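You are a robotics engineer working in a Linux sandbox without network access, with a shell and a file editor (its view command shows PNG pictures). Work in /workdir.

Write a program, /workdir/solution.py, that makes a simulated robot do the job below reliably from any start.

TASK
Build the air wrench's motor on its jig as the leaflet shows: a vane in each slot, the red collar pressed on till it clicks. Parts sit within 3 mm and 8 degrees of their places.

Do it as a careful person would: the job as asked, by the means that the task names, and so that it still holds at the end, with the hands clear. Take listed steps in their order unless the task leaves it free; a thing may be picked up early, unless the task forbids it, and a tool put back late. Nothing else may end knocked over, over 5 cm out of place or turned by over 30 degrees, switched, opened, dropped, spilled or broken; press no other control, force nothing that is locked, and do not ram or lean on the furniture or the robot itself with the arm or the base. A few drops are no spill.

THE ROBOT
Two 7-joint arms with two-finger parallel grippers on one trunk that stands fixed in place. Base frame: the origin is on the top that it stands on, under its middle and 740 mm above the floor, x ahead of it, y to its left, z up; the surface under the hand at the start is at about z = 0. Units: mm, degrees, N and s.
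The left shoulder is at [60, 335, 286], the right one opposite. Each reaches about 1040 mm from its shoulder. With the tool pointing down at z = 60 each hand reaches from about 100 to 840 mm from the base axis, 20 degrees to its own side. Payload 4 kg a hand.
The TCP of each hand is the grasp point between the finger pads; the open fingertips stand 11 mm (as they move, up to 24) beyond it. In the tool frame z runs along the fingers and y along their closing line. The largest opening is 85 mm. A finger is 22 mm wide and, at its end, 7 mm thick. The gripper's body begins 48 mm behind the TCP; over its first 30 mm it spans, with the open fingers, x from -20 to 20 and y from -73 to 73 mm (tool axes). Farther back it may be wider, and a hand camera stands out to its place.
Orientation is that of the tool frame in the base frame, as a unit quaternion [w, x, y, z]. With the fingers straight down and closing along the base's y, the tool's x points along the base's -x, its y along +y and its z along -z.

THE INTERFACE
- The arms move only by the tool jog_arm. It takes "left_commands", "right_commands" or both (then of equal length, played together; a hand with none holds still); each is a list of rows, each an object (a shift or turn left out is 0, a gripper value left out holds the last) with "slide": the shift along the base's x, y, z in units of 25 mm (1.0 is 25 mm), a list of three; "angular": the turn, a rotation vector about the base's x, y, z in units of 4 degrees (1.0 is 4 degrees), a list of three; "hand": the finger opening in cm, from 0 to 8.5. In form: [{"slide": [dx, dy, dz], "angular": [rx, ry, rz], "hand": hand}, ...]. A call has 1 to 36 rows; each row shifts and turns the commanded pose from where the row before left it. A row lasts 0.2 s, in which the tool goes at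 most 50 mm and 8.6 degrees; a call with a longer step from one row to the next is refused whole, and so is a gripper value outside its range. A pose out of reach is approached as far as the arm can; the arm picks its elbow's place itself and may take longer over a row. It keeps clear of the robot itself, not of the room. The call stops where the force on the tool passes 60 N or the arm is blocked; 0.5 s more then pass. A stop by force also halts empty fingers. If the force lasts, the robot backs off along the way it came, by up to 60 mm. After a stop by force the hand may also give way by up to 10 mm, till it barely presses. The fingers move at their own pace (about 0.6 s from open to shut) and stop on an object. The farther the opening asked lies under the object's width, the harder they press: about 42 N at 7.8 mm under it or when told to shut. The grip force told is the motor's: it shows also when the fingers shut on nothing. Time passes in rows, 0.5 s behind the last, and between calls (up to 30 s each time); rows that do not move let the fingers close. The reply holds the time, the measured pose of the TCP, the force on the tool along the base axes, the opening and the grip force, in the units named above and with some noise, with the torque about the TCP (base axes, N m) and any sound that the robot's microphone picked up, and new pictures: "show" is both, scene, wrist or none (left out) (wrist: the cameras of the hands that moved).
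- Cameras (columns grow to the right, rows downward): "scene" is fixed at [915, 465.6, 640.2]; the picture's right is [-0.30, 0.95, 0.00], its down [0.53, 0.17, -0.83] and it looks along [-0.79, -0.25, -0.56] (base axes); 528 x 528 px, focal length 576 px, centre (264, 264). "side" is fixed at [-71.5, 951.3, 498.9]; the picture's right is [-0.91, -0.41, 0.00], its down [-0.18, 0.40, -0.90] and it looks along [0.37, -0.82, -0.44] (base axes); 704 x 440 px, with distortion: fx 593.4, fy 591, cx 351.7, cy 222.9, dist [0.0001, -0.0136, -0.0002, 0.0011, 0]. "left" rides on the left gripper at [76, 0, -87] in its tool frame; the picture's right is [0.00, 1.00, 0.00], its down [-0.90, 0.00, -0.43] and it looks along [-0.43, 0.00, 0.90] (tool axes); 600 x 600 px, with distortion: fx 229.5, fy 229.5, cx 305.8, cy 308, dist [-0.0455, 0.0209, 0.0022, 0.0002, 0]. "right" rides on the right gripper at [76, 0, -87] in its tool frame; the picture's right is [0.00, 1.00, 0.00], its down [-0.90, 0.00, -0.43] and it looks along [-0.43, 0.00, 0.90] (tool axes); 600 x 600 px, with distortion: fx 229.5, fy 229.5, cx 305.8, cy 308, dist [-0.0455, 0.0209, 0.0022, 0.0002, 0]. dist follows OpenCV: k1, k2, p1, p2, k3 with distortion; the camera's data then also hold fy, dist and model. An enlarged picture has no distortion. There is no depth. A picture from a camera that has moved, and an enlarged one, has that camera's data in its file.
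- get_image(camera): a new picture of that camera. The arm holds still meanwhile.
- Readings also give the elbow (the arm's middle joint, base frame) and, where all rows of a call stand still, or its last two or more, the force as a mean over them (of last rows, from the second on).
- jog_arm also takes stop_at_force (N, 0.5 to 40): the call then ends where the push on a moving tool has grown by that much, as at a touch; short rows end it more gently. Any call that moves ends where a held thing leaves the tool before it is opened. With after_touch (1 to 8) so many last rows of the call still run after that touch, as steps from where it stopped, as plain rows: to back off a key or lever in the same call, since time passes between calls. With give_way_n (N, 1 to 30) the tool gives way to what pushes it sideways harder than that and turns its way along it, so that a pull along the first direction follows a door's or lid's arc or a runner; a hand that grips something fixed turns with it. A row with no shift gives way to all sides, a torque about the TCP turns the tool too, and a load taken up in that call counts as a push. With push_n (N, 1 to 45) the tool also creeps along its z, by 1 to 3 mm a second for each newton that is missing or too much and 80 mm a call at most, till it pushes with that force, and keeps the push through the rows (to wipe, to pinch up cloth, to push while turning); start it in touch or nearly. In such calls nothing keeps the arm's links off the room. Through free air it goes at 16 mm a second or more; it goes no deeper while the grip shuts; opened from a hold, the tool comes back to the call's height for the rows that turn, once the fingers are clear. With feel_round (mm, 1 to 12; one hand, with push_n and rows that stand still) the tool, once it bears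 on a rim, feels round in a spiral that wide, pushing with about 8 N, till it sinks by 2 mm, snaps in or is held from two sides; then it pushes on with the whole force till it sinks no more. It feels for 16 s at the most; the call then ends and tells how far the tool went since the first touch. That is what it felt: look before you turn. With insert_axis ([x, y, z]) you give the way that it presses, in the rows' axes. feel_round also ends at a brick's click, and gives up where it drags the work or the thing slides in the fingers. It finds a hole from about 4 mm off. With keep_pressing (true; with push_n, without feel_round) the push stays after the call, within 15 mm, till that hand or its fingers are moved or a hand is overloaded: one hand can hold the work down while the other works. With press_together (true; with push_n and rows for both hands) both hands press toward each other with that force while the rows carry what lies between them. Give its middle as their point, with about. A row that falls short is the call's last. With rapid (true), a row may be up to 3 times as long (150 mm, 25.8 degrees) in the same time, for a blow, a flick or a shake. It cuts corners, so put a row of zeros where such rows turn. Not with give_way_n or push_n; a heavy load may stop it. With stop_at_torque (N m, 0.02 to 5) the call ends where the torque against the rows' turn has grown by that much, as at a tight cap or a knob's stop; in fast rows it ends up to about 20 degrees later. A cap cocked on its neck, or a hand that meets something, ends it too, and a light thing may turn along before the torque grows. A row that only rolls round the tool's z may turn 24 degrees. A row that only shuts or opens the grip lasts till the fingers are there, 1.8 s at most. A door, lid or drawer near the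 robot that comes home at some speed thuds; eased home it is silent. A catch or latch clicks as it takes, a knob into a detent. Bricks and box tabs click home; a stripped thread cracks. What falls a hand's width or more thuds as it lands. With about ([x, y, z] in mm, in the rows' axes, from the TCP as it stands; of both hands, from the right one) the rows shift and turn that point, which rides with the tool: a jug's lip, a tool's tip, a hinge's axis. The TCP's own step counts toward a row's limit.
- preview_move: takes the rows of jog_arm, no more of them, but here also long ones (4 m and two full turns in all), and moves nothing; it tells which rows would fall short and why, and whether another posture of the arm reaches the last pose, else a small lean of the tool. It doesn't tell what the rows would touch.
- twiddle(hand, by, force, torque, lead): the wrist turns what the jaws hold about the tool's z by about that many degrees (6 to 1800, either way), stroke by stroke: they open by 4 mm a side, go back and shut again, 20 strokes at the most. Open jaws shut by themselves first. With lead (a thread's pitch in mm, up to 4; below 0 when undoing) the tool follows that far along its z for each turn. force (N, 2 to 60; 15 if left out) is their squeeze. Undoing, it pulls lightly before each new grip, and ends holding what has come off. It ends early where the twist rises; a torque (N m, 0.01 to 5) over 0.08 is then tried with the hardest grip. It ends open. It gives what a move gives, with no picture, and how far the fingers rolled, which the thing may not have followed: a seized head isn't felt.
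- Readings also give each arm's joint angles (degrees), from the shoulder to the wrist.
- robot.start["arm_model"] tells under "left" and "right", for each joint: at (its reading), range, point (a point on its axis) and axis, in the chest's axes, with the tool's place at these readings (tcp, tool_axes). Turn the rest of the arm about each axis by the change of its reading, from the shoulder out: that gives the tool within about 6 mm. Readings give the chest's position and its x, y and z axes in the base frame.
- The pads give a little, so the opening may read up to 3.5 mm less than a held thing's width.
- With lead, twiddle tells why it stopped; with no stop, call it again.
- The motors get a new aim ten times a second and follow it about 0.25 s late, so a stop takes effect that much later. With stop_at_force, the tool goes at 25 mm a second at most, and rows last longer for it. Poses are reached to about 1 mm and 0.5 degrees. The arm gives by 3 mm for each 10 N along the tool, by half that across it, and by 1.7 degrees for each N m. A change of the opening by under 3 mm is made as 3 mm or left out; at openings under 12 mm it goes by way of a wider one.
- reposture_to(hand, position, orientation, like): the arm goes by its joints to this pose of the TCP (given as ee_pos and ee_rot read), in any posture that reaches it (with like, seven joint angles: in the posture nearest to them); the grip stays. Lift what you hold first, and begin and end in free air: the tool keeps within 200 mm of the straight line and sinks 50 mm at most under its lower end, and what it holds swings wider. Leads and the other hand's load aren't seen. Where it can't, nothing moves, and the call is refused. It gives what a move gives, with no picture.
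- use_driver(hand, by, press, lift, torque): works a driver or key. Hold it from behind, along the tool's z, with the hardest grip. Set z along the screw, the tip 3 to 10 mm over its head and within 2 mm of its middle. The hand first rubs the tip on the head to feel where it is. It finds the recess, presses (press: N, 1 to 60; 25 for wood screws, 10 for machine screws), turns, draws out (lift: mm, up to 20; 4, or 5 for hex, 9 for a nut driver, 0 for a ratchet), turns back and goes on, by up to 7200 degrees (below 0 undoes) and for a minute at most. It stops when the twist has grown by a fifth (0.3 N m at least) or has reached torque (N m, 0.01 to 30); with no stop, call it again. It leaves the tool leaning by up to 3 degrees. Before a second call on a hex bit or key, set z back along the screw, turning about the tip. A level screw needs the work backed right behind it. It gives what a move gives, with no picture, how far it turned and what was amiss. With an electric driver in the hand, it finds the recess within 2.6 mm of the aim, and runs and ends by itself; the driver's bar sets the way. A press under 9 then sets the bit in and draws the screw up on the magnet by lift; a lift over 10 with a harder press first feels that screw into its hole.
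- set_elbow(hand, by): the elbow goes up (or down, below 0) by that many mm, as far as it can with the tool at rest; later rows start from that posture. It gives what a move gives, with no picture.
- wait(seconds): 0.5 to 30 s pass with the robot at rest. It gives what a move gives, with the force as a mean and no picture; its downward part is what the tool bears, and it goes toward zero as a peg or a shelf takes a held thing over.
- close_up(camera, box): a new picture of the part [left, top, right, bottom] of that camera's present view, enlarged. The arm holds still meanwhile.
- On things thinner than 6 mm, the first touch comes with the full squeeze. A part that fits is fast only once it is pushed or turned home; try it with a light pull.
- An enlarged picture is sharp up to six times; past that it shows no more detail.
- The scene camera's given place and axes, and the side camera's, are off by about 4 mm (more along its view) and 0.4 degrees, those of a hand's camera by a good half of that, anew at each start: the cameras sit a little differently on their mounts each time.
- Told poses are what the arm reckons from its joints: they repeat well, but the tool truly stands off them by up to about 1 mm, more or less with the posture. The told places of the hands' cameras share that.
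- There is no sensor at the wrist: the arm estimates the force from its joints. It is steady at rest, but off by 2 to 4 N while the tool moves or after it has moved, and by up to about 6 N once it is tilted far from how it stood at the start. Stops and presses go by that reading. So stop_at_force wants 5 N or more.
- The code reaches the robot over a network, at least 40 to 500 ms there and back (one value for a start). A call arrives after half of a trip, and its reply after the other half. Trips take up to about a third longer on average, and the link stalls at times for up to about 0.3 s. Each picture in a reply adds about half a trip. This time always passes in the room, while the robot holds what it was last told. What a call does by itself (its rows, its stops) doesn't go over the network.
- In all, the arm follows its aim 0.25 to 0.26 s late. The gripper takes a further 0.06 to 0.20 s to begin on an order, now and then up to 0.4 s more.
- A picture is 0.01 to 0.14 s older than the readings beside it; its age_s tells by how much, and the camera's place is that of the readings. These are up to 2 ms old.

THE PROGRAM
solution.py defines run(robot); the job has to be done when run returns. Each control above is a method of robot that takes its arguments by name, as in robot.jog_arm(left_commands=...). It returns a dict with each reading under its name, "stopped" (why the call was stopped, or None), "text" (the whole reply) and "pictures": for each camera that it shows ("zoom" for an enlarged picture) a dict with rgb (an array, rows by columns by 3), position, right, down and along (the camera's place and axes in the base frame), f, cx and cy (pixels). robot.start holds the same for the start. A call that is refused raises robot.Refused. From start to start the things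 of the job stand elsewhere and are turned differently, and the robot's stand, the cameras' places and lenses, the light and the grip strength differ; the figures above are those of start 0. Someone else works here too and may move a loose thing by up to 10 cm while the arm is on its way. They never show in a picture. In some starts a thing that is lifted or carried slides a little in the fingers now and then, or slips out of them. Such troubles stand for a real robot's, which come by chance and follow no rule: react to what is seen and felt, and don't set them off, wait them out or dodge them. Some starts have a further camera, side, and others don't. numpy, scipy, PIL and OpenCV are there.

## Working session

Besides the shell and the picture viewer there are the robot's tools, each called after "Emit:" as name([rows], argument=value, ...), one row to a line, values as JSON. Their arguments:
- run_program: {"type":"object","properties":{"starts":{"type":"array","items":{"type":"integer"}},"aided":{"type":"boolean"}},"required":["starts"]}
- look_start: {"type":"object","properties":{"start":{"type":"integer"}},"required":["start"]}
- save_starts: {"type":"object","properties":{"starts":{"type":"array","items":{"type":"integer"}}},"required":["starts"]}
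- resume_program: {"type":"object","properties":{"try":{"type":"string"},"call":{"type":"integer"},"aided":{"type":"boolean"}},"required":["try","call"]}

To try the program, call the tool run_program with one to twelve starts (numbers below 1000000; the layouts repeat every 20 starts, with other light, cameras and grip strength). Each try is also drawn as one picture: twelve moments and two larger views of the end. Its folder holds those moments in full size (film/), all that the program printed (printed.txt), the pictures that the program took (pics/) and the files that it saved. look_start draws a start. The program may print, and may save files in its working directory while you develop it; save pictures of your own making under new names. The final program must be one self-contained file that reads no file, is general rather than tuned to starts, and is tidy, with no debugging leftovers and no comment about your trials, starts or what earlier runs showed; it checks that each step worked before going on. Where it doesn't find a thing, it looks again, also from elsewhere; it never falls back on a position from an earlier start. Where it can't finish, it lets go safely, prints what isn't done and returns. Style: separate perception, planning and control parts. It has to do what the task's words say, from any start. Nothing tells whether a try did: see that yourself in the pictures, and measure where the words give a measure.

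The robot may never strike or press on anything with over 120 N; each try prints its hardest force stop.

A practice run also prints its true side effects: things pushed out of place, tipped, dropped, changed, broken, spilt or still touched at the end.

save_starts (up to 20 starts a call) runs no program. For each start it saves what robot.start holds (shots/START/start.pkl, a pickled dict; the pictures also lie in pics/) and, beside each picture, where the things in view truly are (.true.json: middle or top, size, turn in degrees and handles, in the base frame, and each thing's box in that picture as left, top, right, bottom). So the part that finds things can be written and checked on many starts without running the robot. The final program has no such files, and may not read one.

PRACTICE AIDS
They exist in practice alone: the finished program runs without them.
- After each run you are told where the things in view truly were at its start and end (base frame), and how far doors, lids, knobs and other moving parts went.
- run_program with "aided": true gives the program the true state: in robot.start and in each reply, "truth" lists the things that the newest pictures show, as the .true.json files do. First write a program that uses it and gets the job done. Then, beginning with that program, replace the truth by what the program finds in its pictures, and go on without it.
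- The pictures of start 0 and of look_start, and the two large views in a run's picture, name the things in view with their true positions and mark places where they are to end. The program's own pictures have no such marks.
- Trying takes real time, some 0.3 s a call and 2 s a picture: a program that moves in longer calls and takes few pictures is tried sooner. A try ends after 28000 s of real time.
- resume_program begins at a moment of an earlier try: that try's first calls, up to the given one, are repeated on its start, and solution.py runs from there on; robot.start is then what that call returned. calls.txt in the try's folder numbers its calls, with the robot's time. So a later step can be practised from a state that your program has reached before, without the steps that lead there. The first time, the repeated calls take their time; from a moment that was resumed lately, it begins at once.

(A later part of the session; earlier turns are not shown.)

```bash
cd /workdir && cat src/30_room.py src/31_plans.py
```

```text
# ======================================================================================
# Planning: the room that things take
# ======================================================================================

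TOP_SHAPE = box((-900, 1500), (-1500, 1500), (-50, 0))
POLE_SHAPE = post(52, 0, 70) + box((-114, 74), (-32, 32), (0, 110)) + post(34, 0, 900)
ARM_BASE_SHAPE = post(58, 0, 360)
WALL_SHAPE = box((0, 100), (-900, 900), (0, 415))
FIXTURE_SHAPES = {
    "jig": box((-41, 41), (-51, 51), (0, 14)) + post(36, 0, JIG_RIM),
    "rack": box((-24, 24), (-107, 107), (0, 10)) + box((-13, 13), (-100, 100), (0, RACK_TOP)),
    "stand": box((-27, 27), (-62, 62), (0, 10)) + box((-16, 16), (-55, 55), (0, STAND_TOP)),
    "leaflet": box((-12, 60), (-LEAFLET_WIDTH / 2 - 12, LEAFLET_WIDTH / 2 + 12), (0, 340)).at(
        turn(y=np.degrees(np.arctan2(LEAFLET_DEPTH, LEAFLET_HEIGHT)))),
}


@dataclass(eq=False)
class Part:
    kind: Kind
    angle: float = 0.0          # its turn in the built motor
    pose: np.ndarray = None     # None while it isn't known where it is
    built: bool = False

    @property
    def lying(self):
        return 45 < tilt_of(self.pose) < 135


class Bench:
    """What is known about the things on the bench."""

    def __init__(self, shoulders):
        self.fixtures = {}
        self.parts = ([Part(kind) for kind in (DOWEL, BRONZE)] + [Part(ROTOR, SLOT_ANGLES[0]), Part(CYLINDER)]
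                      + [Part(VANE, angle) for angle in SLOT_ANGLES] + [Part(kind) for kind in (ALLOY, BEARING, COLLAR)])
        self.robot = [POLE_SHAPE] + [ARM_BASE_SHAPE.at(shift(x, y)) for x, y, _ in shoulders]

    @property
    def jig(self):
        return self.fixtures["jig"]

    def part(self, kind):
        return next(part for part in self.parts if part.kind is kind)

    def seat(self, part, jig=None):
        """The part's pose in the built motor."""
        out = {DOWEL: PIN_OFFSET, VANE: VANE_RADIUS}.get(part.kind, 0.0)
        return (self.jig if jig is None else jig) @ turn(z=part.angle) @ shift(x=out, z=part.kind.seat)

    def furniture(self):
        shapes = self.robot + [FIXTURE_SHAPES[name].at(pose) for name, pose in self.fixtures.items()]
        if "leaflet" in self.fixtures:
            behind = origin(self.fixtures["leaflet"] @ shift(x=LEAFLET_DEPTH))
            shapes.append(WALL_SHAPE.at(upright(behind, heading(self.jig))))
        return shapes

    def things(self, without=None):
        """The shapes of all that stands on the bench; those of loose parts with some room to spare."""
        return self.furniture() + [part_shape(part.kind, 0.0 if part.built else 2.5).at(part.pose)
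                                   for part in self.parts if part is not without and part.pose is not None]


# ======================================================================================
# Planning: reach, grasps and routes
# ======================================================================================

TRAVEL_HEIGHT = 128.0    # all that stands on the bench is lower, but for the leaflet
HOVER = 14.0             # from a part's top to the fingertips, for the last look at it
APPROACH_GAP = 14.0      # how much wider than a part the fingers come down around it
RELEASE_GAP = 9.0


def pointing_down(position, yaw, lean=0.0):
    """A tool pose; the camera is on the side opposite to yaw, and leaning lowers it."""
    return upright(position, yaw) @ turn(y=180 - lean)


def raised(pose, by):
    return shift(z=by) @ pose


def wrist_of(tool):
    return tool[:3, 3] - WRIST_BEHIND * tool[:3, 2]


class Reach:
    """What one arm can reach with its elbow up."""
    UPPER_ARM, FOREARM = 420.8, 314.4
    NEAREST, FARTHEST = 254.0, 722.0    # from the shoulder to the wrist

    def __init__(self, shoulder):
        self.shoulder = np.asarray(shoulder, float)
        # The arm keeps this far from the trunk's pole and from the other arm's base.
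        self.columns = ((np.zeros(2), 105.0), (self.shoulder[:2] * [1, -1], 140.0))

    def azimuth(self, tool):
        return bearing_of(wrist_of(tool) - self.shoulder)

    def roll(self, tool):
        """The tool's turn against the arm; the last joint can't take it through 0."""
        return (heading(tool) - self.azimuth(tool)) % 360

    def _slopes(self, tool):
        """How steeply the upper arm and the forearm rise, in radians."""
        to_wrist = wrist_of(tool) - self.shoulder
        span, upper, fore = length(to_wrist), self.UPPER_ARM, self.FOREARM
        cosines = np.array([upper ** 2 + span ** 2 - fore ** 2, fore ** 2 + span ** 2 - upper ** 2]) / [upper, fore]
        return np.arcsin(to_wrist[2] / span) + np.arccos(np.clip(cosines / (2 * span), -1, 1)) * [1, -1]

    def elbow_height(self, tool):
        return self.shoulder[2] + self.UPPER_ARM * np.sin(self._slopes(tool)[0])

    def joints(self, tool):
        """About the joint angles of the plain posture for this pose."""
        upper, fore = np.degrees(self._slopes(tool))
        sense = -np.sign(self.shoulder[1])
        return [sense * self.azimuth(tool), 90 - upper, 0, upper - fore, 0, 90 + fore, sense * (self.roll(tool) - 180)]

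    def strain(self, tool):
        """How awkward the pose is: 0 at ease, infinite out of reach."""
        to_wrist = wrist_of(tool) - self.shoulder
        span, roll, azimuth = length(to_wrist), abs(self.roll(tool) - 180), bearing_of(to_wrist)
        if not self.NEAREST < span < self.FARTHEST or roll > 158 or abs(azimuth) > 140 or length(to_wrist[:2]) < 150:
            return np.inf
        for column, room in self.columns:
            offset = column - self.shoulder[:2]
            share = np.clip(offset @ to_wrist[:2] / (to_wrist[:2] @ to_wrist[:2]), 0, 1)
            if length(offset - share * to_wrist[:2]) < room:
                return np.inf
        slope = self._slopes(tool)[1]
        forearm = np.cos(slope) * direction(azimuth) + [0, 0, np.sin(slope)]
        flex = np.degrees(np.arccos(np.clip(forearm @ tool[:3, 2], -1, 1)))
        if flex > 110:
            return np.inf
        excess = [(340 - span) / 55, (span - 620) / 70, (roll - 105) / 35, (abs(azimuth) - 85) / 35, (flex - 95) / 12]
        return float(np.sum(np.maximum(excess, 0) ** 2))


def grasps(part):
    """Poses of the tool in the part's frame, with how little they are liked."""
    kind, reach = part.kind, tip_reach(part.kind.width)
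    for spin in range(0, 360, 180 if kind is VANE else 15):
        for lean in (0, 10, -10, 20, -20, 30, -30):
            # A leaning hand takes a flat part with the low corners of its fingers.
            corner = -6.0 * np.sign(lean) if kind.height < 20 else 0.0
            for offset in {VANE: (7.0, -7.0), BRONZE: (corner,) if lean else (4.0, -4.0)}.get(kind, (corner,)):
                height = kind.tips + FINGER_HALF_WIDTH * abs(np.sin(np.radians(lean)))
                tips = turn(z=spin) @ pointing_down([offset, 0, height], 0, lean)
                yield tips @ shift(z=-reach), 3 * (lean != 0) + abs(lean) / 5 + (lean / 15) ** 2


def hover_over(part, tool):
    """The tool pose straight above the grasp from which the part is last looked at."""
    top = part_shape(part.kind).at(part.pose).points[:, 2].max()
    lowest = hand_shape(part.kind.width + APPROACH_GAP).at(tool).points[:, 2].min()
    return raised(tool, top + HOVER - lowest)


def crowding(tool, openings, things):
    """How tight it is for the hand: 0 in the open, infinite where it would touch."""
    gaps = np.min([hand_shape(opening).at(tool).gaps(things) for opening in openings], axis=0)
    return np.inf if gaps.min() < 0.8 else float(np.sum(4 * np.exp(-gaps[gaps < 20] / 4)))


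@dataclass
class Transfer:
    """One way to take a part and bring it to a goal."""
    cost: float
    side: str
    grasp: np.ndarray    # the tool's pose in the part's frame
    goal: np.ndarray     # the part's pose where it is let go


def seat_goals(bench, part):
    """The poses in which a part may be let go into the motor, with how little they are liked."""
    kind = part.kind
    # The fingers can't follow a vane into its slot or the bearing into its recess; beside the
    # dowel they have to stay higher still. These parts slide down the rest of the way.
    lifts = {VANE: (11.5, 29.5), BEARING: (6.4,)}.get(kind, (0.0,))
    return [(raised(bench.seat(part) @ turn(z=spin), lift), lift - lifts[0])
            for spin in np.arange(0, 360, kind.period or 15) for lift in lifts]


def transfers(bench, part, goals, reaches, busy_side=None):
    """The ways to bring the part to one of the goals in one go, best first."""
    things, width, found, known = bench.things(without=part), part.kind.width, [], {}

    def strain(side, tool, height):
        return max(reaches[side].strain(tool), reaches[side].strain(raised(tool, height)))

    def placing(tool):
        key = (np.round(tool, 1) + 0.0).tobytes()
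        if key not in known:
            strains = {side: strain(side, tool, 70) for side in reaches}
            tight = crowding(tool, (width, width + RELEASE_GAP), things) if min(strains.values()) < np.inf else 0
            known[key] = {side: each + tight for side, each in strains.items()}
        return known[key]

    for grasp, dislike in grasps(part):
        pick = part.pose @ grasp
        strains = {side: strain(side, pick, 70) for side in reaches}
        if min(strains.values()) == np.inf:
            continue
        dislike += crowding(pick, (width, width + APPROACH_GAP), things)
        for goal, goal_dislike in goals if dislike < np.inf else ():
            place = goal @ grasp
            # A slot is best seen from outside.
            behind = part.kind is VANE and place[:2, 0] @ (origin(goal) - origin(bench.jig))[:2] < 0
            for side, reach in reaches.items():
                cost = (dislike + goal_dislike + strains[side] + placing(place)[side] + 3 * behind
                        + abs(reach.roll(place) - reach.roll(pick)) / 200 + 0.7 * (side != busy_side))
                if cost < np.inf:
                    found.append(Transfer(cost, side, grasp, goal))
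    return sorted(found, key=lambda transfer: transfer.cost)


def viewpoints(target, height, reaches, things, yaws=range(0, 360, 30)):
    """Tool poses at this height whose camera looks steeply down at the target, as (cost, side, pose), best first."""
    found = []
    for yaw in yaws:
        for ahead in (30, 30 + 0.3 * height, 30 - 0.3 * height):
            tool = pointing_down([*target[:2], height], yaw) @ shift(x=-ahead)
            if hand_shape(85).at(tool).gaps(things).min() > 12:
                found += [(reach.strain(tool) + abs(ahead - 30) / 40 + abs(reach.roll(tool) - 180) / 500, side, tool)
                          for side, reach in reaches.items()]
    return sorted((each for each in found if each[0] < np.inf), key=lambda each: each[0])


def blend(start, goal, share, sweep=0.0):
    """The pose a share of the way to the goal; sweep is the turn about the vertical on that way."""
    rest = rotation_vector(turn(z=-sweep) @ goal @ inverse(start))
    pose = turn(z=share * sweep) @ turn(*(share * rest)) @ start
    pose[:3, 3] = origin(start) + share * (origin(goal) - origin(start))
    return pose


def straight(start, goal, step, sweep=0.0):
    """Poses on the straight way to the goal, at most step apart."""
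    count = int(np.ceil(max(apart(start, goal) / step, max(abs(sweep), angle_between(start, goal)) / 8.0, 1) - 1e-6))
    return [blend(start, goal, (k + 1) / count, sweep) for k in range(count)]


def route(reach, start, roll, goal, body, things, step=35.0):
    """A free way for the tool as two lists of poses: up and across, then down. None if there is none.

    roll is the tool's present turn against the arm, and body the shape of the hand with its load.
    """
    def level(tool, height):
        return raised(tool, max(0.0, height - body.at(tool).points[:, 2].min()))

    def across(first, second, bow):
        """The wrist swings round the shoulder, the more so the greater the bow."""
        swing = reach.azimuth(second) - reach.azimuth(first)
        radii = [length((wrist_of(tool) - reach.shoulder)[:2]) for tool in (first, second)]
        count = int(max(apart(first, second), np.radians(abs(swing)) * max(radii)) / step) + 1
        sweep = swing + reach.roll(second) - roll
        count = max(count, len(straight(first, second, step, sweep)))
        poses = []
        for share in np.arange(1, count + 1) / count:
            tool = blend(first, second, share, sweep)
            to_wrist = wrist_of(tool) - reach.shoulder
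            bowed = (1 - bow) * length(to_wrist[:2]) + bow * np.interp(share, (0, 1), radii)
            needed = np.sqrt(max((reach.NEAREST + 8) ** 2 - to_wrist[2] ** 2, 150.0 ** 2))
            out = max(bowed, min(needed, *radii)) * direction(reach.azimuth(first) + share * swing)
            poses.append(shift(*(out - to_wrist)[:2]) @ tool)
        return poses

    def gap(tool):
        return body.at(tool).gaps(things).min()

    for height in TRAVEL_HEIGHT + np.array([0, 60, 130, 310]):
        up, over = level(start, height), level(goal, height)
        for bow in (1.0, 0.5, 0.0, -0.7):
            poses = across(up, over, bow)
            if min(map(gap, poses)) >= max(0.0, min(12.0, gap(up) - 0.5, gap(over) - 0.5)):
                rise = straight(start, up, step) + [up] if apart(start, up) > 1 else []
                return rise + poses, straight(over, goal, step) if apart(over, goal) > 1 else []
    return None
```

```bash
cd /workdir && cat src/40_arm.py dev/spy.py dev/first.py
```

```text
# ======================================================================================
# Control: one arm and its camera
# ======================================================================================

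class Setback(Exception):
    """A step went wrong in a way that another try may mend."""


class Arm:
    MOST_ROWS = 36
    TOUCH = 7.0    # the growth in force that counts as a touch

    def __init__(self, robot, side):
        self.robot, self.side = robot, side
        start = robot.start
        second_joint = np.array(start["arm_model"][side]["point"][1])
        self.reach = Reach(start["chest position"] + second_joint @ np.array(start["chest axes"]))
        self._read(start)
        self.aim, self._readings = self.pose, 1    # the commanded pose, from which rows count
        self.load, self.held = None, None          # the part in the fingers, and its pose in the tool frame
        self.parked = False
        self.camera = Camera(self)

    def _read(self, reply):
        w, x, y, z = reply[f"{self.side}_ee_rot"]
        self.pose = shift(*reply[f"{self.side}_ee_pos"])
        self.pose[:3, :3] = Rotation.from_quat([x, y, z, w]).as_matrix()
        self.opening = float(reply[f"{self.side}_gripper_width"])
        self.force = np.array(reply[f"{self.side}_wrist_force"], float)
        self.joints, self.elbow = reply[f"{self.side}_joint angles"], reply[f"{self.side}_elbow"]

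    @property
    def roll(self):
        """The tool's turn against the arm, on the side of 0 on which the last joint stands."""
        by_joint = 180 + self.joints[6] * (1 if self.side == "right" else -1)
        return by_joint + wrapped(self.reach.roll(self.pose) - by_joint)

    def shape(self):
        """The hand with its load, in the tool frame."""
        hand = hand_shape(float(np.clip(round(self.opening), 0, 85)))
        return hand if self.load is None else hand + part_shape(self.load.kind).at(self.held)

    def _rows(self, poses):
        return [{"slide": ((origin(pose) - origin(before)) / 25).tolist(),
                 "angular": (rotation_vector(pose @ inverse(before)) / 4).tolist()}
                for before, pose in zip([self.aim] + poses, poses)]

    def can_follow(self, poses):
        every = -(-len(poses) // (self.MOST_ROWS - 1))
        rows = self._rows(poses[::-every][::-1])
        return "fall short" not in self.robot.preview_move(**{f"{self.side}_commands": rows})["text"]

    def jog(self, poses, opening=None, **options):
        """Takes the tool through the poses, a row for each, till it is stopped. Gives the last reply."""
        poses = [row for before, pose in zip([self.aim] + poses, poses) for row in straight(before, pose, 45)]
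        for first in range(0, len(poses), self.MOST_ROWS):
            chunk = poses[first:first + self.MOST_ROWS]
            rows = self._rows(chunk)
            if opening is not None:
                rows[0]["hand"] = min(opening, 85.0) / 10
            reply = self.robot.jog_arm(**{f"{self.side}_commands": rows}, **options)
            self._read(reply)
            if reply["stopped"] or "push_n" in options:
                self.aim, self._readings = self.pose, 1
                break
            self.aim = chunk[-1]
        return reply

    def is_at(self, pose):
        return apart(self.pose, pose) < 2.5 and angle_between(self.pose, pose) < 2.0

    def follow(self, poses, opening=None):
        """Takes the tool through poses in free air."""
        goal = poses[-1]
        stopped = self.jog(poses, opening)["stopped"]
        if not self.is_at(goal):
            self.aim, self._readings = self.pose, 1
            if not stopped and apart(self.pose, goal) < 25:
                stopped = self.jog(straight(self.aim, goal, 4))["stopped"]
        if stopped or not self.is_at(goal):
            self.aim = self.pose
            raise Setback(f"the {self.side} arm didn't get through: {stopped or 'out of reach'}")
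        # The commanded pose isn't told; each reading scatters about it.
        self._readings = min(self._readings + 1, 6)
        self.aim = blend(self.aim, self.pose, 1 / self._readings)

    def glide(self, goal, step=12.0):
        """A straight move through free air that ends slowly, for the arm is exact only when slow."""
        near = blend(goal, self.aim, min(1.0, 3.0 / max(apart(goal, self.aim), 1e-6)))
        self.follow(straight(self.aim, near, step) + straight(near, goal, 1.0))

    def feel_along(self, poses):
        """A slow move that ends at a touch. Tells whether it got to the end untouched."""
        return not self.jog(poses, stop_at_force=self.TOUCH)["stopped"] and self.is_at(poses[-1])

    def raise_elbow(self):
        """The elbow sinks to one side as the tool turns; this brings it back up."""
        lack = self.reach.elbow_height(self.pose) - self.elbow[2]
        if lack > 20:
            self._read(self.robot.set_elbow(hand=self.side, by=float(lack - 4)))

    def unwind(self):
        """Goes back to the plain posture; the tool strays meanwhile and needs room."""
        x, y, z, w = Rotation.from_matrix(self.aim[:3, :3]).as_quat().tolist()
        try:
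            self._read(self.robot.reposture_to(hand=self.side, position=origin(self.aim).tolist(), orientation=[w, x, y, z],
                                               like=[float(angle) for angle in self.reach.joints(self.aim)]))
        except self.robot.Refused:
            return
        self.aim, self._readings = self.pose, 1

    def grip(self, opening):
        self.jog([self.aim], opening)

    def press(self, force):
        """Pushes along the tool's z for a moment. Tells whether something clicked."""
        return "click" in self.jog([self.aim] * 10, push_n=force)["text"]


class Camera:
    """The camera on an arm's hand."""
    SHARPEST = 6.0    # the greatest enlargement that shows more

    def __init__(self, arm):
        self.arm, self.correction = arm, np.eye(4)
        self.latest = self._wide(arm.robot.start)
        self.mount = inverse(arm.pose) @ self.latest.told

    def _wide(self, reply):
        view = View(reply["pictures"][self.arm.side], self.correction)
        view.hide(self.arm.shape().at(self.arm.pose).outlines[:7])
        return view

    def wide(self):
        self.latest = self._wide(self.arm.robot.get_image(camera=self.arm.side))
        return self.latest

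    def close(self, point, size):
        """An enlarged picture that shows about size mm around the point."""
        pose, lens = self.arm.pose @ self.mount @ self.correction, self.latest
        side = min(lens.rgb.shape[:2])
        depth = max((point - origin(pose)) @ pose[:3, 2], 20.0)
        span = int(np.clip(size * lens.focal[0] / depth, side / self.SHARPEST, side))
        left, top = np.clip(lens.project(point, pose) - span / 2, 0, side - span).astype(int).tolist()
        reply = self.arm.robot.close_up(camera=self.arm.side, box=[left, top, left + span, top + span])
        return View(reply["pictures"]["zoom"], self.correction, lens.mat)


class Crew:
    """The two arms at the bench: one works while the other is parked."""

    def __init__(self, robot):
        self.arms = {side: Arm(robot, side) for side in ("left", "right")}
        self.reaches = {side: arm.reach for side, arm in self.arms.items()}
        self.bench = Bench([reach.shoulder for reach in self.reaches.values()])
        self.busy = None

    def obstacles(self, arm, without=None):
        others = [other.shape().at(other.pose) for other in self.arms.values() if other is not arm]
        return self.bench.things(without or arm.load) + others

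    def _route(self, arm, goal):
        return route(arm.reach, arm.aim, arm.roll, goal, arm.shape(), self.obstacles(arm))

    def travel(self, arm, goal, opening=None):
        """Takes the tool to the goal, above all that stands on the bench."""
        way = self._route(arm, goal)
        if way is not None and (abs(arm.joints[2]) > 75 or not arm.can_follow(way[0] + way[1])):
            self._unwind(arm)
            way = self._route(arm, goal)
            way = way if way is not None and arm.can_follow(way[0] + way[1]) else None
        if way is None:
            raise Setback(f"the {arm.side} arm has no way there")
        arm.follow(way[0], opening)
        arm.raise_elbow()
        if way[1]:
            arm.follow(way[1])

    def _unwind(self, arm):
        """Sorts the arm's joints out, high up and where its upper arm stands nearly upright."""
        azimuth = arm.reach.azimuth(arm.aim)
        for swing in (0, 25, -25, 50, -50):
            spot = arm.reach.shoulder + 340 * direction(azimuth + swing)
            tool = pointing_down([*spot[:2], 290], azimuth + swing + np.clip(arm.roll, 45, 315))
            if arm.shape().at(tool).gaps(self.obstacles(arm), far=60).min() < 60:
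                continue
            way = self._route(arm, tool)
            if way is not None and arm.can_follow(way[0] + way[1]):
                arm.follow(way[0] + way[1])
                arm.raise_elbow()
                arm.unwind()
                return

    def park(self, arm):
        """Swings the arm out to its own side, as far as there is room."""
        for azimuth in np.array([75, 50, 25, 0, -25]) * np.sign(arm.reach.shoulder[1]):
            for out, height in ((360, 220), (290, 200), (230, 200)):
                spot = arm.reach.shoulder + out * direction(azimuth)
                tool = pointing_down([*spot[:2], height], azimuth + np.clip(arm.roll, 100, 260))
                if arm.shape().at(tool).gaps(self.obstacles(arm)).min() < 20:
                    continue
                way = self._route(arm, tool)
                if way is not None and max(pose[2, 3] for pose in way[0]) < 400:
                    self.travel(arm, tool)
                    arm.parked = True
                    return
        raise Setback(f"there is no room to park the {arm.side} arm")

    def use(self, side):
        """The arm of this side, with the other one out of its way."""
        for other in self.arms.values():
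            if other.side != side and not other.parked:
                self.park(other)
        self.busy, self.arms[side].parked = side, False
        return self.arms[side]
import json as _json
np.set_printoptions(precision=2, suppress=True, linewidth=200)
_LOG = open("log.txt", "a")
def say(*a):
    print(*a, file=_LOG, flush=True)
class Spy:
    Refused = None
    def __init__(self, robot):
        self._r, self.start, self.n, self.truth = robot, robot.start, 0, {}
        self.Refused = robot.Refused
        self.note(robot.start)
    def note(self, reply):
        if reply.get("truth"):
            self.last_truth = reply["truth"]["things"] if isinstance(reply["truth"], dict) else reply["truth"]
            _json.dump(self.last_truth, open(f"truth_{self.n:03d}.json", "w"))
    def __getattr__(self, name):
        def call(**kw):
            reply = getattr(self._r, name)(**kw)
            self.n += 1
            self.note(reply)
            side = "left" if "left_commands" in kw else "right"
            if name == "jog_arm":
                rows = kw[f"{side}_commands"]
                extra = [l for l in reply["text"].split("\n") if not l.startswith(("stopped", "left_", "right_", "t:", "chest", "left joints", "right joints"))]
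                say(f"  #{self.n} t{reply['t']} {side[0]} n{len(rows)}", {k: v for k, v in kw.items() if "commands" not in k} or "", rows[0].get("hand", ""),
                    reply[f"{side}_ee_pos"], "F", reply[f"{side}_wrist_force"], "w", reply[f"{side}_gripper_width"], reply[f"{side}_grasp_force"],
                    "q", np.round(reply[f"{side}_joint angles"]).astype(int).tolist(), (reply["stopped"] or "").replace("the force on the tool changed by as much as was asked; the commanded pose now lies on the row's line, as far along as the tool got","TOUCH"), extra or "")
            elif name == "preview_move":
                say(f"  #{self.n} preview", reply["text"][:300]) if "fall short" in reply["text"] else 0
            elif "hand" in kw:
                h=kw["hand"]; say(f"  #{self.n} t{reply['t']} {name}", kw.get("by",""), reply[f"{h}_ee_pos"], "q", np.round(reply[f"{h}_joint angles"]).astype(int).tolist(), reply["stopped"] or "")
            else:
                say(f"  #{self.n} {name}", kw)
            return reply
        return call
import sys; sys.path.insert(0,'/workdir/dev')
NAMES={DOWEL:'long dowel',BRONZE:'bronze end plate',ROTOR:'slotted rotor',CYLINDER:'motor cylinder',ALLOY:'alloy end plate',BEARING:'rotor bearing',COLLAR:'snap collar'}
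def run(robot):
    robot=Spy(robot)
    crew=Crew(robot); arms=crew.arms; reaches=crew.reaches; b=crew.bench
    T={t['name']:t for t in robot.last_truth}
    d=T['long dowel']; jig=upright([*d['centre'][:2],0],d['yaw']+90)@shift(-70,-150); L=T['leaflet']
    b.fixtures=dict(jig=jig,rack=jig@shift(-45,-195),stand=jig@shift(70,180),leaflet=upright([*L['centre'][:2],0],L['yaw']+90)@shift(-96.5))
    k=0
    for p in b.parts:
        if p.kind is VANE: p.pose=jig@shift(-45,-120-30*k,8)@turn(z=90); k+=1
        else:
            t=T[NAMES[p.kind]]; p.pose=upright([*t['centre'][:2],8 if p.kind is DOWEL else 0],t['yaw']+90)
    travel=crew.travel
    def use(side):
        a=crew.use(side); return a,a.camera
    for side in arms:
        arm,cam=use(side); views=[]; jigs=[]
        az=bearing_of(origin(jig)-arm.reach.shoulder)
        for roll in (60,140,220,300)[::1 if arm.roll<180 else -1]:
            travel(arm,pointing_down([*origin(jig)[:2],145],az+roll)@shift(x=-25))
            if not views: cam.wide()
            v=cam.close(origin(jig)+[0,0,20],150); P,sup=measure_jig(v,jig,8); views.append(v); jigs.append(P); say('jig',origin(P),heading(P),sup)
        cam.correction,J=calibrate(views,jigs); say('CAL',side,origin(cam.correction),rotation_vector(cam.correction),origin(J),heading(J)); np.save(f'cal_{side}.npy',cam.correction)
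    side=None
    for part in b.parts:
        kind=part.kind
        t=transfers(b,part,seat_goals(b,part),reaches,side)[0]; side=t.side; arm,cam=use(side)
        say('==',kind.name,side,t.cost)
        hover=hover_over(part,part.pose@t.grasp)
        travel(arm,hover,kind.width+APPROACH_GAP)
        top=lambda P: origin(P@shift(z=kind.height))
        size={DOWEL:40,VANE:40,ROTOR:70,BEARING:50,COLLAR:50}.get(kind,90)
        v=cam.close(top(part.pose),size); P,sup=measure_part(v,kind,part.pose,2,False); say('pick',origin(P),heading(P),sup,'truth',origin(part.pose),heading(part.pose))
        part.pose=P; tool=P@t.grasp
        arm.glide(raised(tool,hover[2,3]-tool[2,3]-8))
        ok=arm.feel_along(straight(arm.aim,raised(tool,3),4)+straight(raised(tool,3),tool,1))
        arm.grip(0); arm.load=part; arm.held=inverse(arm.pose)@P; say('held',origin(arm.held)); arm.held[1,3]=0
        mid=lambda: origin(arm.pose@arm.held@shift(z=kind.height/2))
        hs={DOWEL:70,VANE:60,ROTOR:80,BEARING:50,COLLAR:50}.get(kind,90)
        cam.close(mid(),hs)
        arm.glide(raised(arm.aim,25),5)
        entry={DOWEL:30,BRONZE:106,ROTOR:45,CYLINDER:106,VANE:88.5}.get(kind,113)
        goal=t.goal; E=raised(goal,entry+3-goal[2,3]); tool=E@inverse(arm.held)
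        back={DOWEL:0,VANE:0,BRONZE:62,CYLINDER:62,ROTOR:25,ALLOY:62}.get(kind,26)
        look=shift(*(-back*tool[:3,0]*[1,1,0]))@raised(tool,{DOWEL:10,ROTOR:72,VANE:8}.get(kind,8))
        travel(arm,look)
        cam.close(mid(),hs)
        base={DOWEL:None,BRONZE:None,ROTOR:BRONZE,CYLINDER:ROTOR,VANE:ROTOR,ALLOY:ROTOR,BEARING:ALLOY,COLLAR:BEARING}[kind]
        v=cam.close(origin(b.jig)+[0,0,{DOWEL:20,BRONZE:50,ROTOR:50}.get(kind,95)],{DOWEL:140,BRONZE:140,VANE:60}.get(kind,90))
        if base is None:
            J,sup=measure_jig(v,b.jig,3); say('jig',origin(J),heading(J),sup); b.fixtures['jig']=J; ctr=origin(J)
        else:
            P,sup=measure_part(v,base,b.part(base).pose,2,False); say('base',origin(P),heading(P),sup); ctr=origin(P)
        if kind in(BRONZE,CYLINDER,ALLOY):
            v=cam.close(origin(b.seat(b.part(DOWEL))@shift(z=92)),30)
            P,sup=measure_part(v,DOWEL,b.seat(b.part(DOWEL)),5); say('pin',origin(P),sup,origin(b.seat(b.part(DOWEL)))); pin=origin(P)-origin(b.seat(b.part(DOWEL)))
        sp=round(wrapped(heading(goal)-heading(upright([0,0,0],heading(jig)+part.angle))))
        G=raised(b.seat(part)@turn(z=sp),goal[2,3]-kind.seat)
        if kind in (VANE,ROTOR,BEARING,COLLAR): G=shift(*(ctr-origin(b.jig))[:2])@G
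        E=raised(G,entry+3-G[2,3])
        if kind in(BRONZE,CYLINDER): E=shift(*pin[:2])@E
        H=inverse(arm.held)
        arm.glide(raised(E,arm.aim[2,3]-(E@H)[2,3])@H); arm.glide(E@H)
        cam.close(origin(E),70)
        way=straight(E@H,raised(E,-7)@H,1); 
        midz={BRONZE:38,CYLINDER:92}.get(kind,G[2,3]+3)
        M=raised(G,midz-G[2,3]); way+=straight(way[-1],M@H,3 if kind is not CYLINDER else 1)
        way+=straight(way[-1],raised(G,-1 if kind not in(VANE,BEARING) else 0)@H,1.5)
        ok=arm.feel_along(way); say('insert',ok,origin(arm.pose@arm.held),origin(G))
        if (arm.pose@arm.held)[2,3]>G[2,3]+2:
            cam.close(origin(arm.pose@arm.held),80)
            if (arm.pose@arm.held)[2,3]>entry-2: return
            arm.jog(straight(arm.aim,raised(G,-3)@H,1.5),stop_at_force=20); say('pushed',origin(arm.pose@arm.held))
            if (arm.pose@arm.held)[2,3]>G[2,3]+3 and kind not in (COLLAR,DOWEL,BEARING): return
        arm.grip(kind.width+RELEASE_GAP); arm.load=None; part.pose=b.seat(part); part.built=True
        arm.glide(raised(arm.aim,max(15,125-arm.aim[2,3]+25)),10)
        cam.close(origin(b.jig)+[0,0,min(kind.seat+kind.height,95)],90)
        if kind in (DOWEL,BEARING,COLLAR):
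            w=0 if kind is DOWEL else 14
            arm.grip(w); T0=pointing_down(origin(part.pose)+[0,0,kind.height+tip_reach(w)],heading(jig)+round((heading(arm.aim)-heading(jig))/180)*180 if kind is not DOWEL else heading(arm.aim))
            arm.glide(raised(T0,22)); arm.feel_along(straight(arm.aim,raised(T0,-2),1.5)); say('top',arm.pose[2,3]-tip_reach(w))
            for f in ((15,30,45) if kind is COLLAR else (25,)): say('press',f,arm.press(f),arm.pose[2,3]-tip_reach(w))
            arm.glide(raised(T0,40),10); cam.close(origin(part.pose)+[0,0,kind.height],70)
        say('TRUTH',[(t['name'],t['centre'],t['yaw'],t['tilt'],t['foot_top_z']) for t in robot.last_truth if np.hypot(*(np.array(t['centre'])-origin(b.jig))[:2])<40])
```

```bash
cd /workdir && cat dev/tools.py dev/x.py dev/show.sh; cat /tmp/p1.py; cat /tmp/t2.py; cat /tmp/h.py; ls runs/013_start3 runs/013_start3/pics | head -120; ls shots/3 shots/3/pics; cat shots/3/pics/000_scene.true.json | head -60
```

```text
import sys,json,glob,time; sys.path.insert(0,'/workdir')
from lib import *
np.set_printoptions(precision=2,suppress=True,linewidth=170)
def pic(f):
    d=json.load(open(f.replace('.png','.json'))); d['rgb']=cv2.imread(f)[:,:,::-1].copy(); return d
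def draw(view,outline,pose,im=None,col=(0,255,0)):
    im=view.rgb[:,:,::-1].copy() if im is None else im
    for p in outline.in_picture(view,pose)[0]: cv2.circle(im,tuple(np.round((p-.5)*8).astype(int)),8,col,-1,cv2.LINE_AA,3)
    return im
def sheet(ims,cols,size=400,out='/workdir/v/a.png'):
    ims=[cv2.resize(i,(size,size),interpolation=cv2.INTER_AREA) for i in ims]; ims+=[ims[0]*0]*(-len(ims)%cols)
    cv2.imwrite(out,np.vstack([np.hstack(ims[i:i+cols]) for i in range(0,len(ims),cols)]))
def truth(s):
    T={}
    for f in glob.glob(f'/workdir/shots/{s%20}/pics/*.true.json'):
        for t in json.load(open(f))['things']: T[t['name']]=t
    d=T['long dowel']; jig=upright([*d['centre'][:2],0],d['yaw']+90)@shift(-70,-150)
    return T,jig
def ortho(v,P,z,half,res=.2):
    gx=np.arange(-half[0],half[0],res)+res/2; gy=np.arange(-half[1],half[1],res)+res/2
    X,Y=np.meshgrid(gx,gy); pts=moved(P,np.dstack([X,Y,X*0+z]))
    return View.sample(v.rgb,v.project(pts))[:,:,::-1].copy()
def shapefit(views,poses,build,p0,names,free=(0,1,5),win=(.9,.5,.35),show=None):
    """joint fit of shape parameters and per-view pose"""
    n=len(p0); k=len(free); x=np.r_[p0,np.zeros(k*len(views))]
    def P(x,i):
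        m=np.zeros(6); m[list(free)]=x[n+k*i:n+k*i+k]; return poses[i]@screw(m)
    for w in win:
        E=[]
        for i,v in enumerate(views):
            o=build(*x[:n]); px,nm=o.in_picture(v,P(x,i)); sc=v.pixels_per_mm(moved(P(x,i),o.points[0])); off,wt=edge_offsets(v,px,nm,max(2,w*sc)); E.append((px+off[:,None]*nm,nm,wt,sc))
        def err(x):
            o=build(*x[:n]); return np.concatenate([((v.project(moved(P(x,i),o.points))-e[0])*e[1]).sum(1)*e[2]/e[3]/.08 for i,(v,e) in enumerate(zip(views,E))]+[(x-np.r_[p0,np.zeros(k*len(views))])/2])
        x=least_squares(err,x,loss='cauchy').x
    print(dict(zip(names.split(),np.round(x[:n],2).tolist()))); o=build(*x[:n])
    for i,v in enumerate(views): print('  ',origin(P(x,i)),round(heading(P(x,i)),1),round(support(v,o,P(x,i),.25),2))
    return [draw(v,o,P(x,i)) for i,v in enumerate(views)]
def bare(robot,side,r):
    arm=Arm.__new__(Arm); arm.robot=robot; arm.side=side; arm._read(r); arm.aim=arm.pose; arm._readings=1; arm.load=None; arm.reach=Reach([60,330 if side=='left' else -330,286]); return arm
def run(robot):
    robot=Spy(robot); r=robot.wait(seconds=0.5)
    arm=bare(robot,'right',r)
    def tr(): 
        robot.get_image(camera='right'); say([(t['name'],t['centre'],t['yaw'],t['tilt'],t['foot_top_z']) for t in robot.last_truth if t['centre'][2]>35 and t['centre'][0]<280])
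    p=robot.get_image(camera='scene')['pictures']['scene']; uv=View(p,np.eye(4)).project(np.array([245,10,90.])); robot.close_up(camera='scene',box=[int(uv[0]-44),int(uv[1]-44),int(uv[0]+44),int(uv[1]+44)])
    tr()
    for dx,dy in((1,0),(1,0),(0,-1)):
        arm.jog(straight(arm.aim,shift(dx,dy,2)@arm.aim,.5)); tr()
        ok=arm.feel_along(straight(arm.aim,raised(arm.aim,-12),.5)); tr()
        if ok: break
    arm.feel_along(straight(arm.aim,raised(arm.aim,85-arm.aim[2,3]),1.5)); tr()
#!/bin/bash
# show.sh run [from-pattern]  compact log
f=$(ls -d /workdir/runs/$1* | head -1)/log.txt
sed -n "/${2:-.}/,\$p" $f | grep -v 'close_up\|get_image' | sed 's/, /,/g' | cut -c1-${W:-220}
import sys; sys.path.insert(0,'/workdir/dev')
from tools import *
N={DOWEL:'long dowel',BRONZE:'bronze end plate',ROTOR:'slotted rotor',CYLINDER:'motor cylinder',ALLOY:'alloy end plate',BEARING:'rotor bearing',COLLAR:'snap collar'}
reaches={'left':Reach([60,330,286]),'right':Reach([60,-330,286])}
def bench_of(s):
    T,jig=truth(s); b=Bench([r.shoulder for r in reaches.values()])
    L=T['leaflet']
    b.fixtures=dict(jig=jig,rack=jig@shift(-45,-195),stand=jig@shift(70,180),leaflet=upright([*L['centre'][:2],0],L['yaw']+90)@shift(-96.5))
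    k=0
    for p in b.parts:
        if p.kind is VANE: p.pose=jig@shift(-45,-120-30*k,8)@turn(z=90); k+=1
        else:
            t=T[N[p.kind]]; p.pose=upright([*t['centre'][:2],8 if p.kind is DOWEL else 0],t['yaw']+90)
    return b
if __name__=='__main__':
  for s in map(int,sys.argv[1:]):
    b=bench_of(s); side=None; out=[]; t0=time.time()
    for p in b.parts:
        R=transfers(b,p,seat_goals(b,p),reaches,side)
        if not R: out.append(f'{p.kind.name[:4]}:NONE')
        else:
            t=R[0]; side=t.side; pick=p.pose@t.grasp; place=t.goal@t.grasp
            body=hand_shape(p.kind.width)+part_shape(p.kind).at(inverse(t.grasp))
            r=route(reaches[side],pick,reaches[side].roll(pick),raised(place,60),body,b.things(p),35)
            out.append(f"{p.kind.name[:4]}:{side[0]}{t.cost:.0f}"+(f"/l{180-tilt_of(t.grasp):.0f}" if tilt_of(t.grasp)<179 else '')+('^' if t.goal[2,3]>70 and p.kind is VANE else '')+('' if r else '/NOROUTE'))
        p.pose=b.seat(p); p.built=True
    print(s,' '.join(out),f'{time.time()-t0:.0f}s',flush=True)
import sys; sys.path.insert(0,'/workdir/dev')
from tools import *
from collections import defaultdict
N={BRONZE:'bronze end plate',ROTOR:'slotted rotor',CYLINDER:'motor cylinder',ALLOY:'alloy end plate',BEARING:'rotor bearing',COLLAR:'snap collar'}
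R=defaultdict(list); t0=time.time()
for s in range(20):
    T,jig=truth(s); V=[]
    for cam in('left','right'):
        v=View(pic(f'shots/{s}/pics/000_{cam}.png'),np.eye(4)); v.open[340:]=0; V.append(v)
        M=Map([v],(270,v.pose[1,3]),(330,460))
        for k in list(N)+['jig','rack','stand']:
            p=T[N[k]]['centre'] if k in N else origin(jig@{'jig':shift(),'rack':shift(-45,-195),'stand':shift(70,180)}[k])
            yaws=(0,) if k in N else range(0,180,5)
            res=M.find(PATTERNS[k],yaws,count=3,spacing=40)
            m={'jig':60,'rack':115,'stand':70}.get(k,40)
            uv=v.project(np.array([[p[0]+i*40,p[1]+j*m,0] for i in(-1,1) for j in(-1,1)])); vis=v.shows(uv).all() and uv[:,1].max()<340 and np.hypot(*(np.array(p[:2])-v.pose[:2,3]))<1.2*v.pose[2,3]
            d=[np.hypot(*(origin(P)-p)[:2]) for _,P in res]
            true=[(sc,dd) for (sc,_),dd in zip(res,d) if dd<15]; false=[sc for (sc,_),dd in zip(res,d) if dd>=m*.9]
            R[k].append((s,cam,vis,true[0] if true else (0,0),max(false+[0])))
    L=T['leaflet']; P=upright([*L['centre'][:2],0],L['yaw']+90)@shift(-96.5)
    sc,Q=Map(V,origin(jig)+[100,0,0],(420,560),4,.5).find(PATTERNS['leaflet'],heading(jig)+np.arange(-20,21,2))[0]
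    print(s,round(sc,2),origin(inverse(P)@Q)[:2].round(),round(heading(Q)-heading(P)),end=' | ')
print(time.time()-t0)
for k,v in R.items():
    vis=[x for x in v if x[2]]
    print(getattr(k,'name',k),len(vis),'true',np.sort([x[3][0] for x in vis])[[0,1,2,len(vis)//2]],'err',np.sort([x[3][1] for x in vis])[[len(vis)//2,-2,-1]],'false',np.sort([x[4] for x in v])[[20,-3,-2,-1]],[(x[0],x[1]) for x in vis if x[3][0]<x[4]])
import sys; sys.path.insert(0,'/workdir/dev')
from tools import *
d='runs/013_start3/'; C={s[0]:np.load(d+f'cal_{s}.npy') for s in('left','right')}
def V(n): return View(pic(d+f'pics/{n[1:]}_zoom.png'),C[n[0]],np.array([125.,175,175]))
import pickle; st=pickle.load(open('shots/3/start.pkl','rb'))
def mount(side):
    w,x,y,z=st[side+'_ee_rot']; T=shift(*st[side+'_ee_pos']); T[:3,:3]=Rotation.from_quat([x,y,z,w]).as_matrix(); return inverse(T)@View(st['pictures'][side],np.eye(4)).told
M={s[0]:mount(s) for s in('left','right')}
print([f[-12:-9] for f in sorted(glob.glob(d+'pics/*zoom.png'))])
ims=[]
for kind,P,ns in((DOWEL,upright([314.22,160.54,8]),'r053 r057'),(BRONZE,upright([369.56,336.48,0],-205.2),'l091 l098 l104'),(ROTOR,upright([323.3,-37.5,0],93),'l118 l124'),(CYLINDER,upright([215.5,354.2,0],-140),'r148 r155 r163')):
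    H=None
    for n in ns.split():
        try: v=V(n)
        except Exception as e: print(n,'missing'); continue
        tool=v.told@inverse(M[n[0]])
        if H is None: H=inverse(tool)@P; H[1,3]=0; H0=H
        t=time.time(); H,f=measure_held(v,kind,tool,H,kind.width); print(kind.name,n,origin(H)-origin(H0),rotation_vector(H@inverse(H0)),round(f,2),round(time.time()-t,1))
        o=(outline_of(kind)+silhouette(v,kind,tool@H)).seen(v,tool@H,[hand_shape(kind.width).at(tool),part_shape(kind).at(tool@H)])
        ims.append(draw(v,o,tool@H))
sheet(ims,4,480)
runs/013_start3:
cal_left.npy
cal_right.npy
calls.txt
film
film.png
log.txt
pics
printed.txt
solution.py
truth_000.json
truth_001.json
truth_002.json
truth_003.json
truth_004.json
truth_005.json
truth_006.json
truth_007.json
truth_008.json
truth_009.json
truth_010.json
truth_011.json
truth_012.json
truth_013.json
truth_014.json
truth_015.json
truth_016.json
truth_017.json
truth_018.json
truth_019.json
truth_020.json
truth_021.json
truth_022.json
truth_023.json
truth_024.json
truth_025.json
truth_026.json
truth_027.json
truth_028.json
truth_029.json
truth_030.json
truth_031.json
truth_032.json
truth_033.json
truth_034.json
truth_035.json
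truth_036.json
truth_037.json
truth_038.json
truth_039.json
truth_040.json
truth_041.json
truth_042.json
truth_043.json
truth_044.json
truth_045.json
truth_046.json
truth_047.json
truth_048.json
truth_049.json
truth_050.json
truth_051.json
truth_052.json
truth_053.json
truth_054.json
truth_055.json
truth_056.json
truth_057.json
truth_058.json
truth_059.json
truth_060.json
truth_061.json
truth_062.json
truth_063.json
truth_064.json
truth_065.json
truth_066.json
truth_067.json
truth_068.json
truth_069.json
truth_070.json
truth_071.json
truth_072.json
truth_073.json
truth_074.json
truth_075.json
truth_076.json
truth_077.json
truth_078.json
truth_079.json
truth_080.json
truth_081.json
truth_082.json
truth_083.json
truth_084.json
truth_085.json
truth_086.json
truth_087.json
truth_088.json
truth_089.json
truth_090.json
truth_091.json
truth_092.json
truth_093.json
truth_094.json
truth_095.json
truth_096.json
truth_097.json
truth_098.json
truth_099.json
truth_100.json
truth_101.json
truth_102.json
truth_103.json
truth_104.json
truth_105.json
truth_106.json
truth_107.json
truth_108.json
truth_109.json
shots/3:
pics
start.pkl

shots/3/pics:
000_left.json
000_left.png
000_left.true.json
000_right.json
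000_right.png
000_right.true.json
000_scene.json
000_scene.png
000_scene.true.json
000_side.json
000_side.png
000_side.true.json
{"time_s": 0.0, "things": [{"name": "long dowel", "centre": [315.0, 160.0, 54.0], "size": [5.0, 5.0, 92.0], "yaw": -90.0, "tilt": 0, "foot_top_z": [8.0, 100.0], "box": [177, 309, 186, 336]}, {"name": "bronze end plate", "centre": [369.0, 336.0, 8.0], "size": [58.0, 58.0, 15.0], "yaw": 65.0, "tilt": 0, "foot_top_z": [0.0, 15.0], "box": [177, 421, 215, 461]}, {"name": "slotted rotor", "centre": [323.0, -38.0, 40.0], "size": [33.0, 33.0, 80.0], "yaw": 93.0, "tilt": 0, "foot_top_z": [0.0, 80.0], "box": [131, 238, 152, 269]}, {"name": "motor cylinder", "centre": [216.0, 354.0, 24.0], "size": [58.0, 58.0, 47.0], "yaw": 130.0, "tilt": 0, "foot_top_z": [0.0, 47.0], "box": [269, 379, 307, 426]}, {"name": "fibre vane", "centre": [200.0, -110.0, 30.0], "size": [10.0, 3.0, 43.0], "yaw": -90.0, "tilt": 0, "foot_top_z": [8.0, 51.0], "box": [184, 205, 189, 218]}, {"name": "fibre vane", "centre": [200.0, -140.0, 30.0], "size": [10.0, 3.0, 43.0], "yaw": -90.0, "tilt": 0, "foot_top_z": [8.0, 51.0], "box": [179, 196, 184, 209]}, {"name": "fibre vane", "centre": [200.0, -170.0, 30.0], "size": [10.0, 3.0, 43.0], "yaw": -90.0, "tilt": 0, "foot_top_z": [8.0, 51.0]}, {"name": "fibre vane", "centre": [200.0, -200.0, 30.0], "size": [10.0, 3.0, 43.0], "yaw": -90.0, "tilt": 0, "foot_top_z": [8.0, 51.0]}, {"name": "fibre vane", "centre": [200.0, -230.0, 30.0], "size": [10.0, 3.0, 43.0], "yaw": -90.0, "tilt": 0, "foot_top_z": [8.0, 51.0]}, {"name": "alloy end plate", "centre": [325.0, -339.0, 6.0], "size": [58.0, 58.0, 12.0], "yaw": -102.0, "tilt": 0, "foot_top_z": [0.0, 12.0], "box": [88, 167, 114, 187]}, {"name": "rotor bearing", "centre": [379.0, 89.0, 4.0], "size": [28.0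, 28.0, 8.0], "yaw": -138.0, "tilt": 0, "foot_top_z": [0.0, 8.0], "box": [130, 317, 146, 332]}, {"name": "snap collar", "centre": [34.0, -212.0, 5.0], "size": [22.0, 22.0, 9.0], "yaw": -56.0, "tilt": 0, "foot_top_z": [0.0, 9.0], "box": [233, 166, 242, 175]}, {"name": "leaflet", "centre": [533.0, -1.0, 133.0], "size": [420.0, 193.0, 265.0], "yaw": -92.0, "tilt": 0, "foot_top_z": [0.0, 265.0], "box": [0, 199, 124, 447]}, {"name": "tool oil tin", "centre": [607.0, -550.0, 55.0], "size": [66.0, 66.0, 110.0], "yaw": -76.0, "tilt": 0, "foot_top_z": [0.0, 110.0]}]}
```

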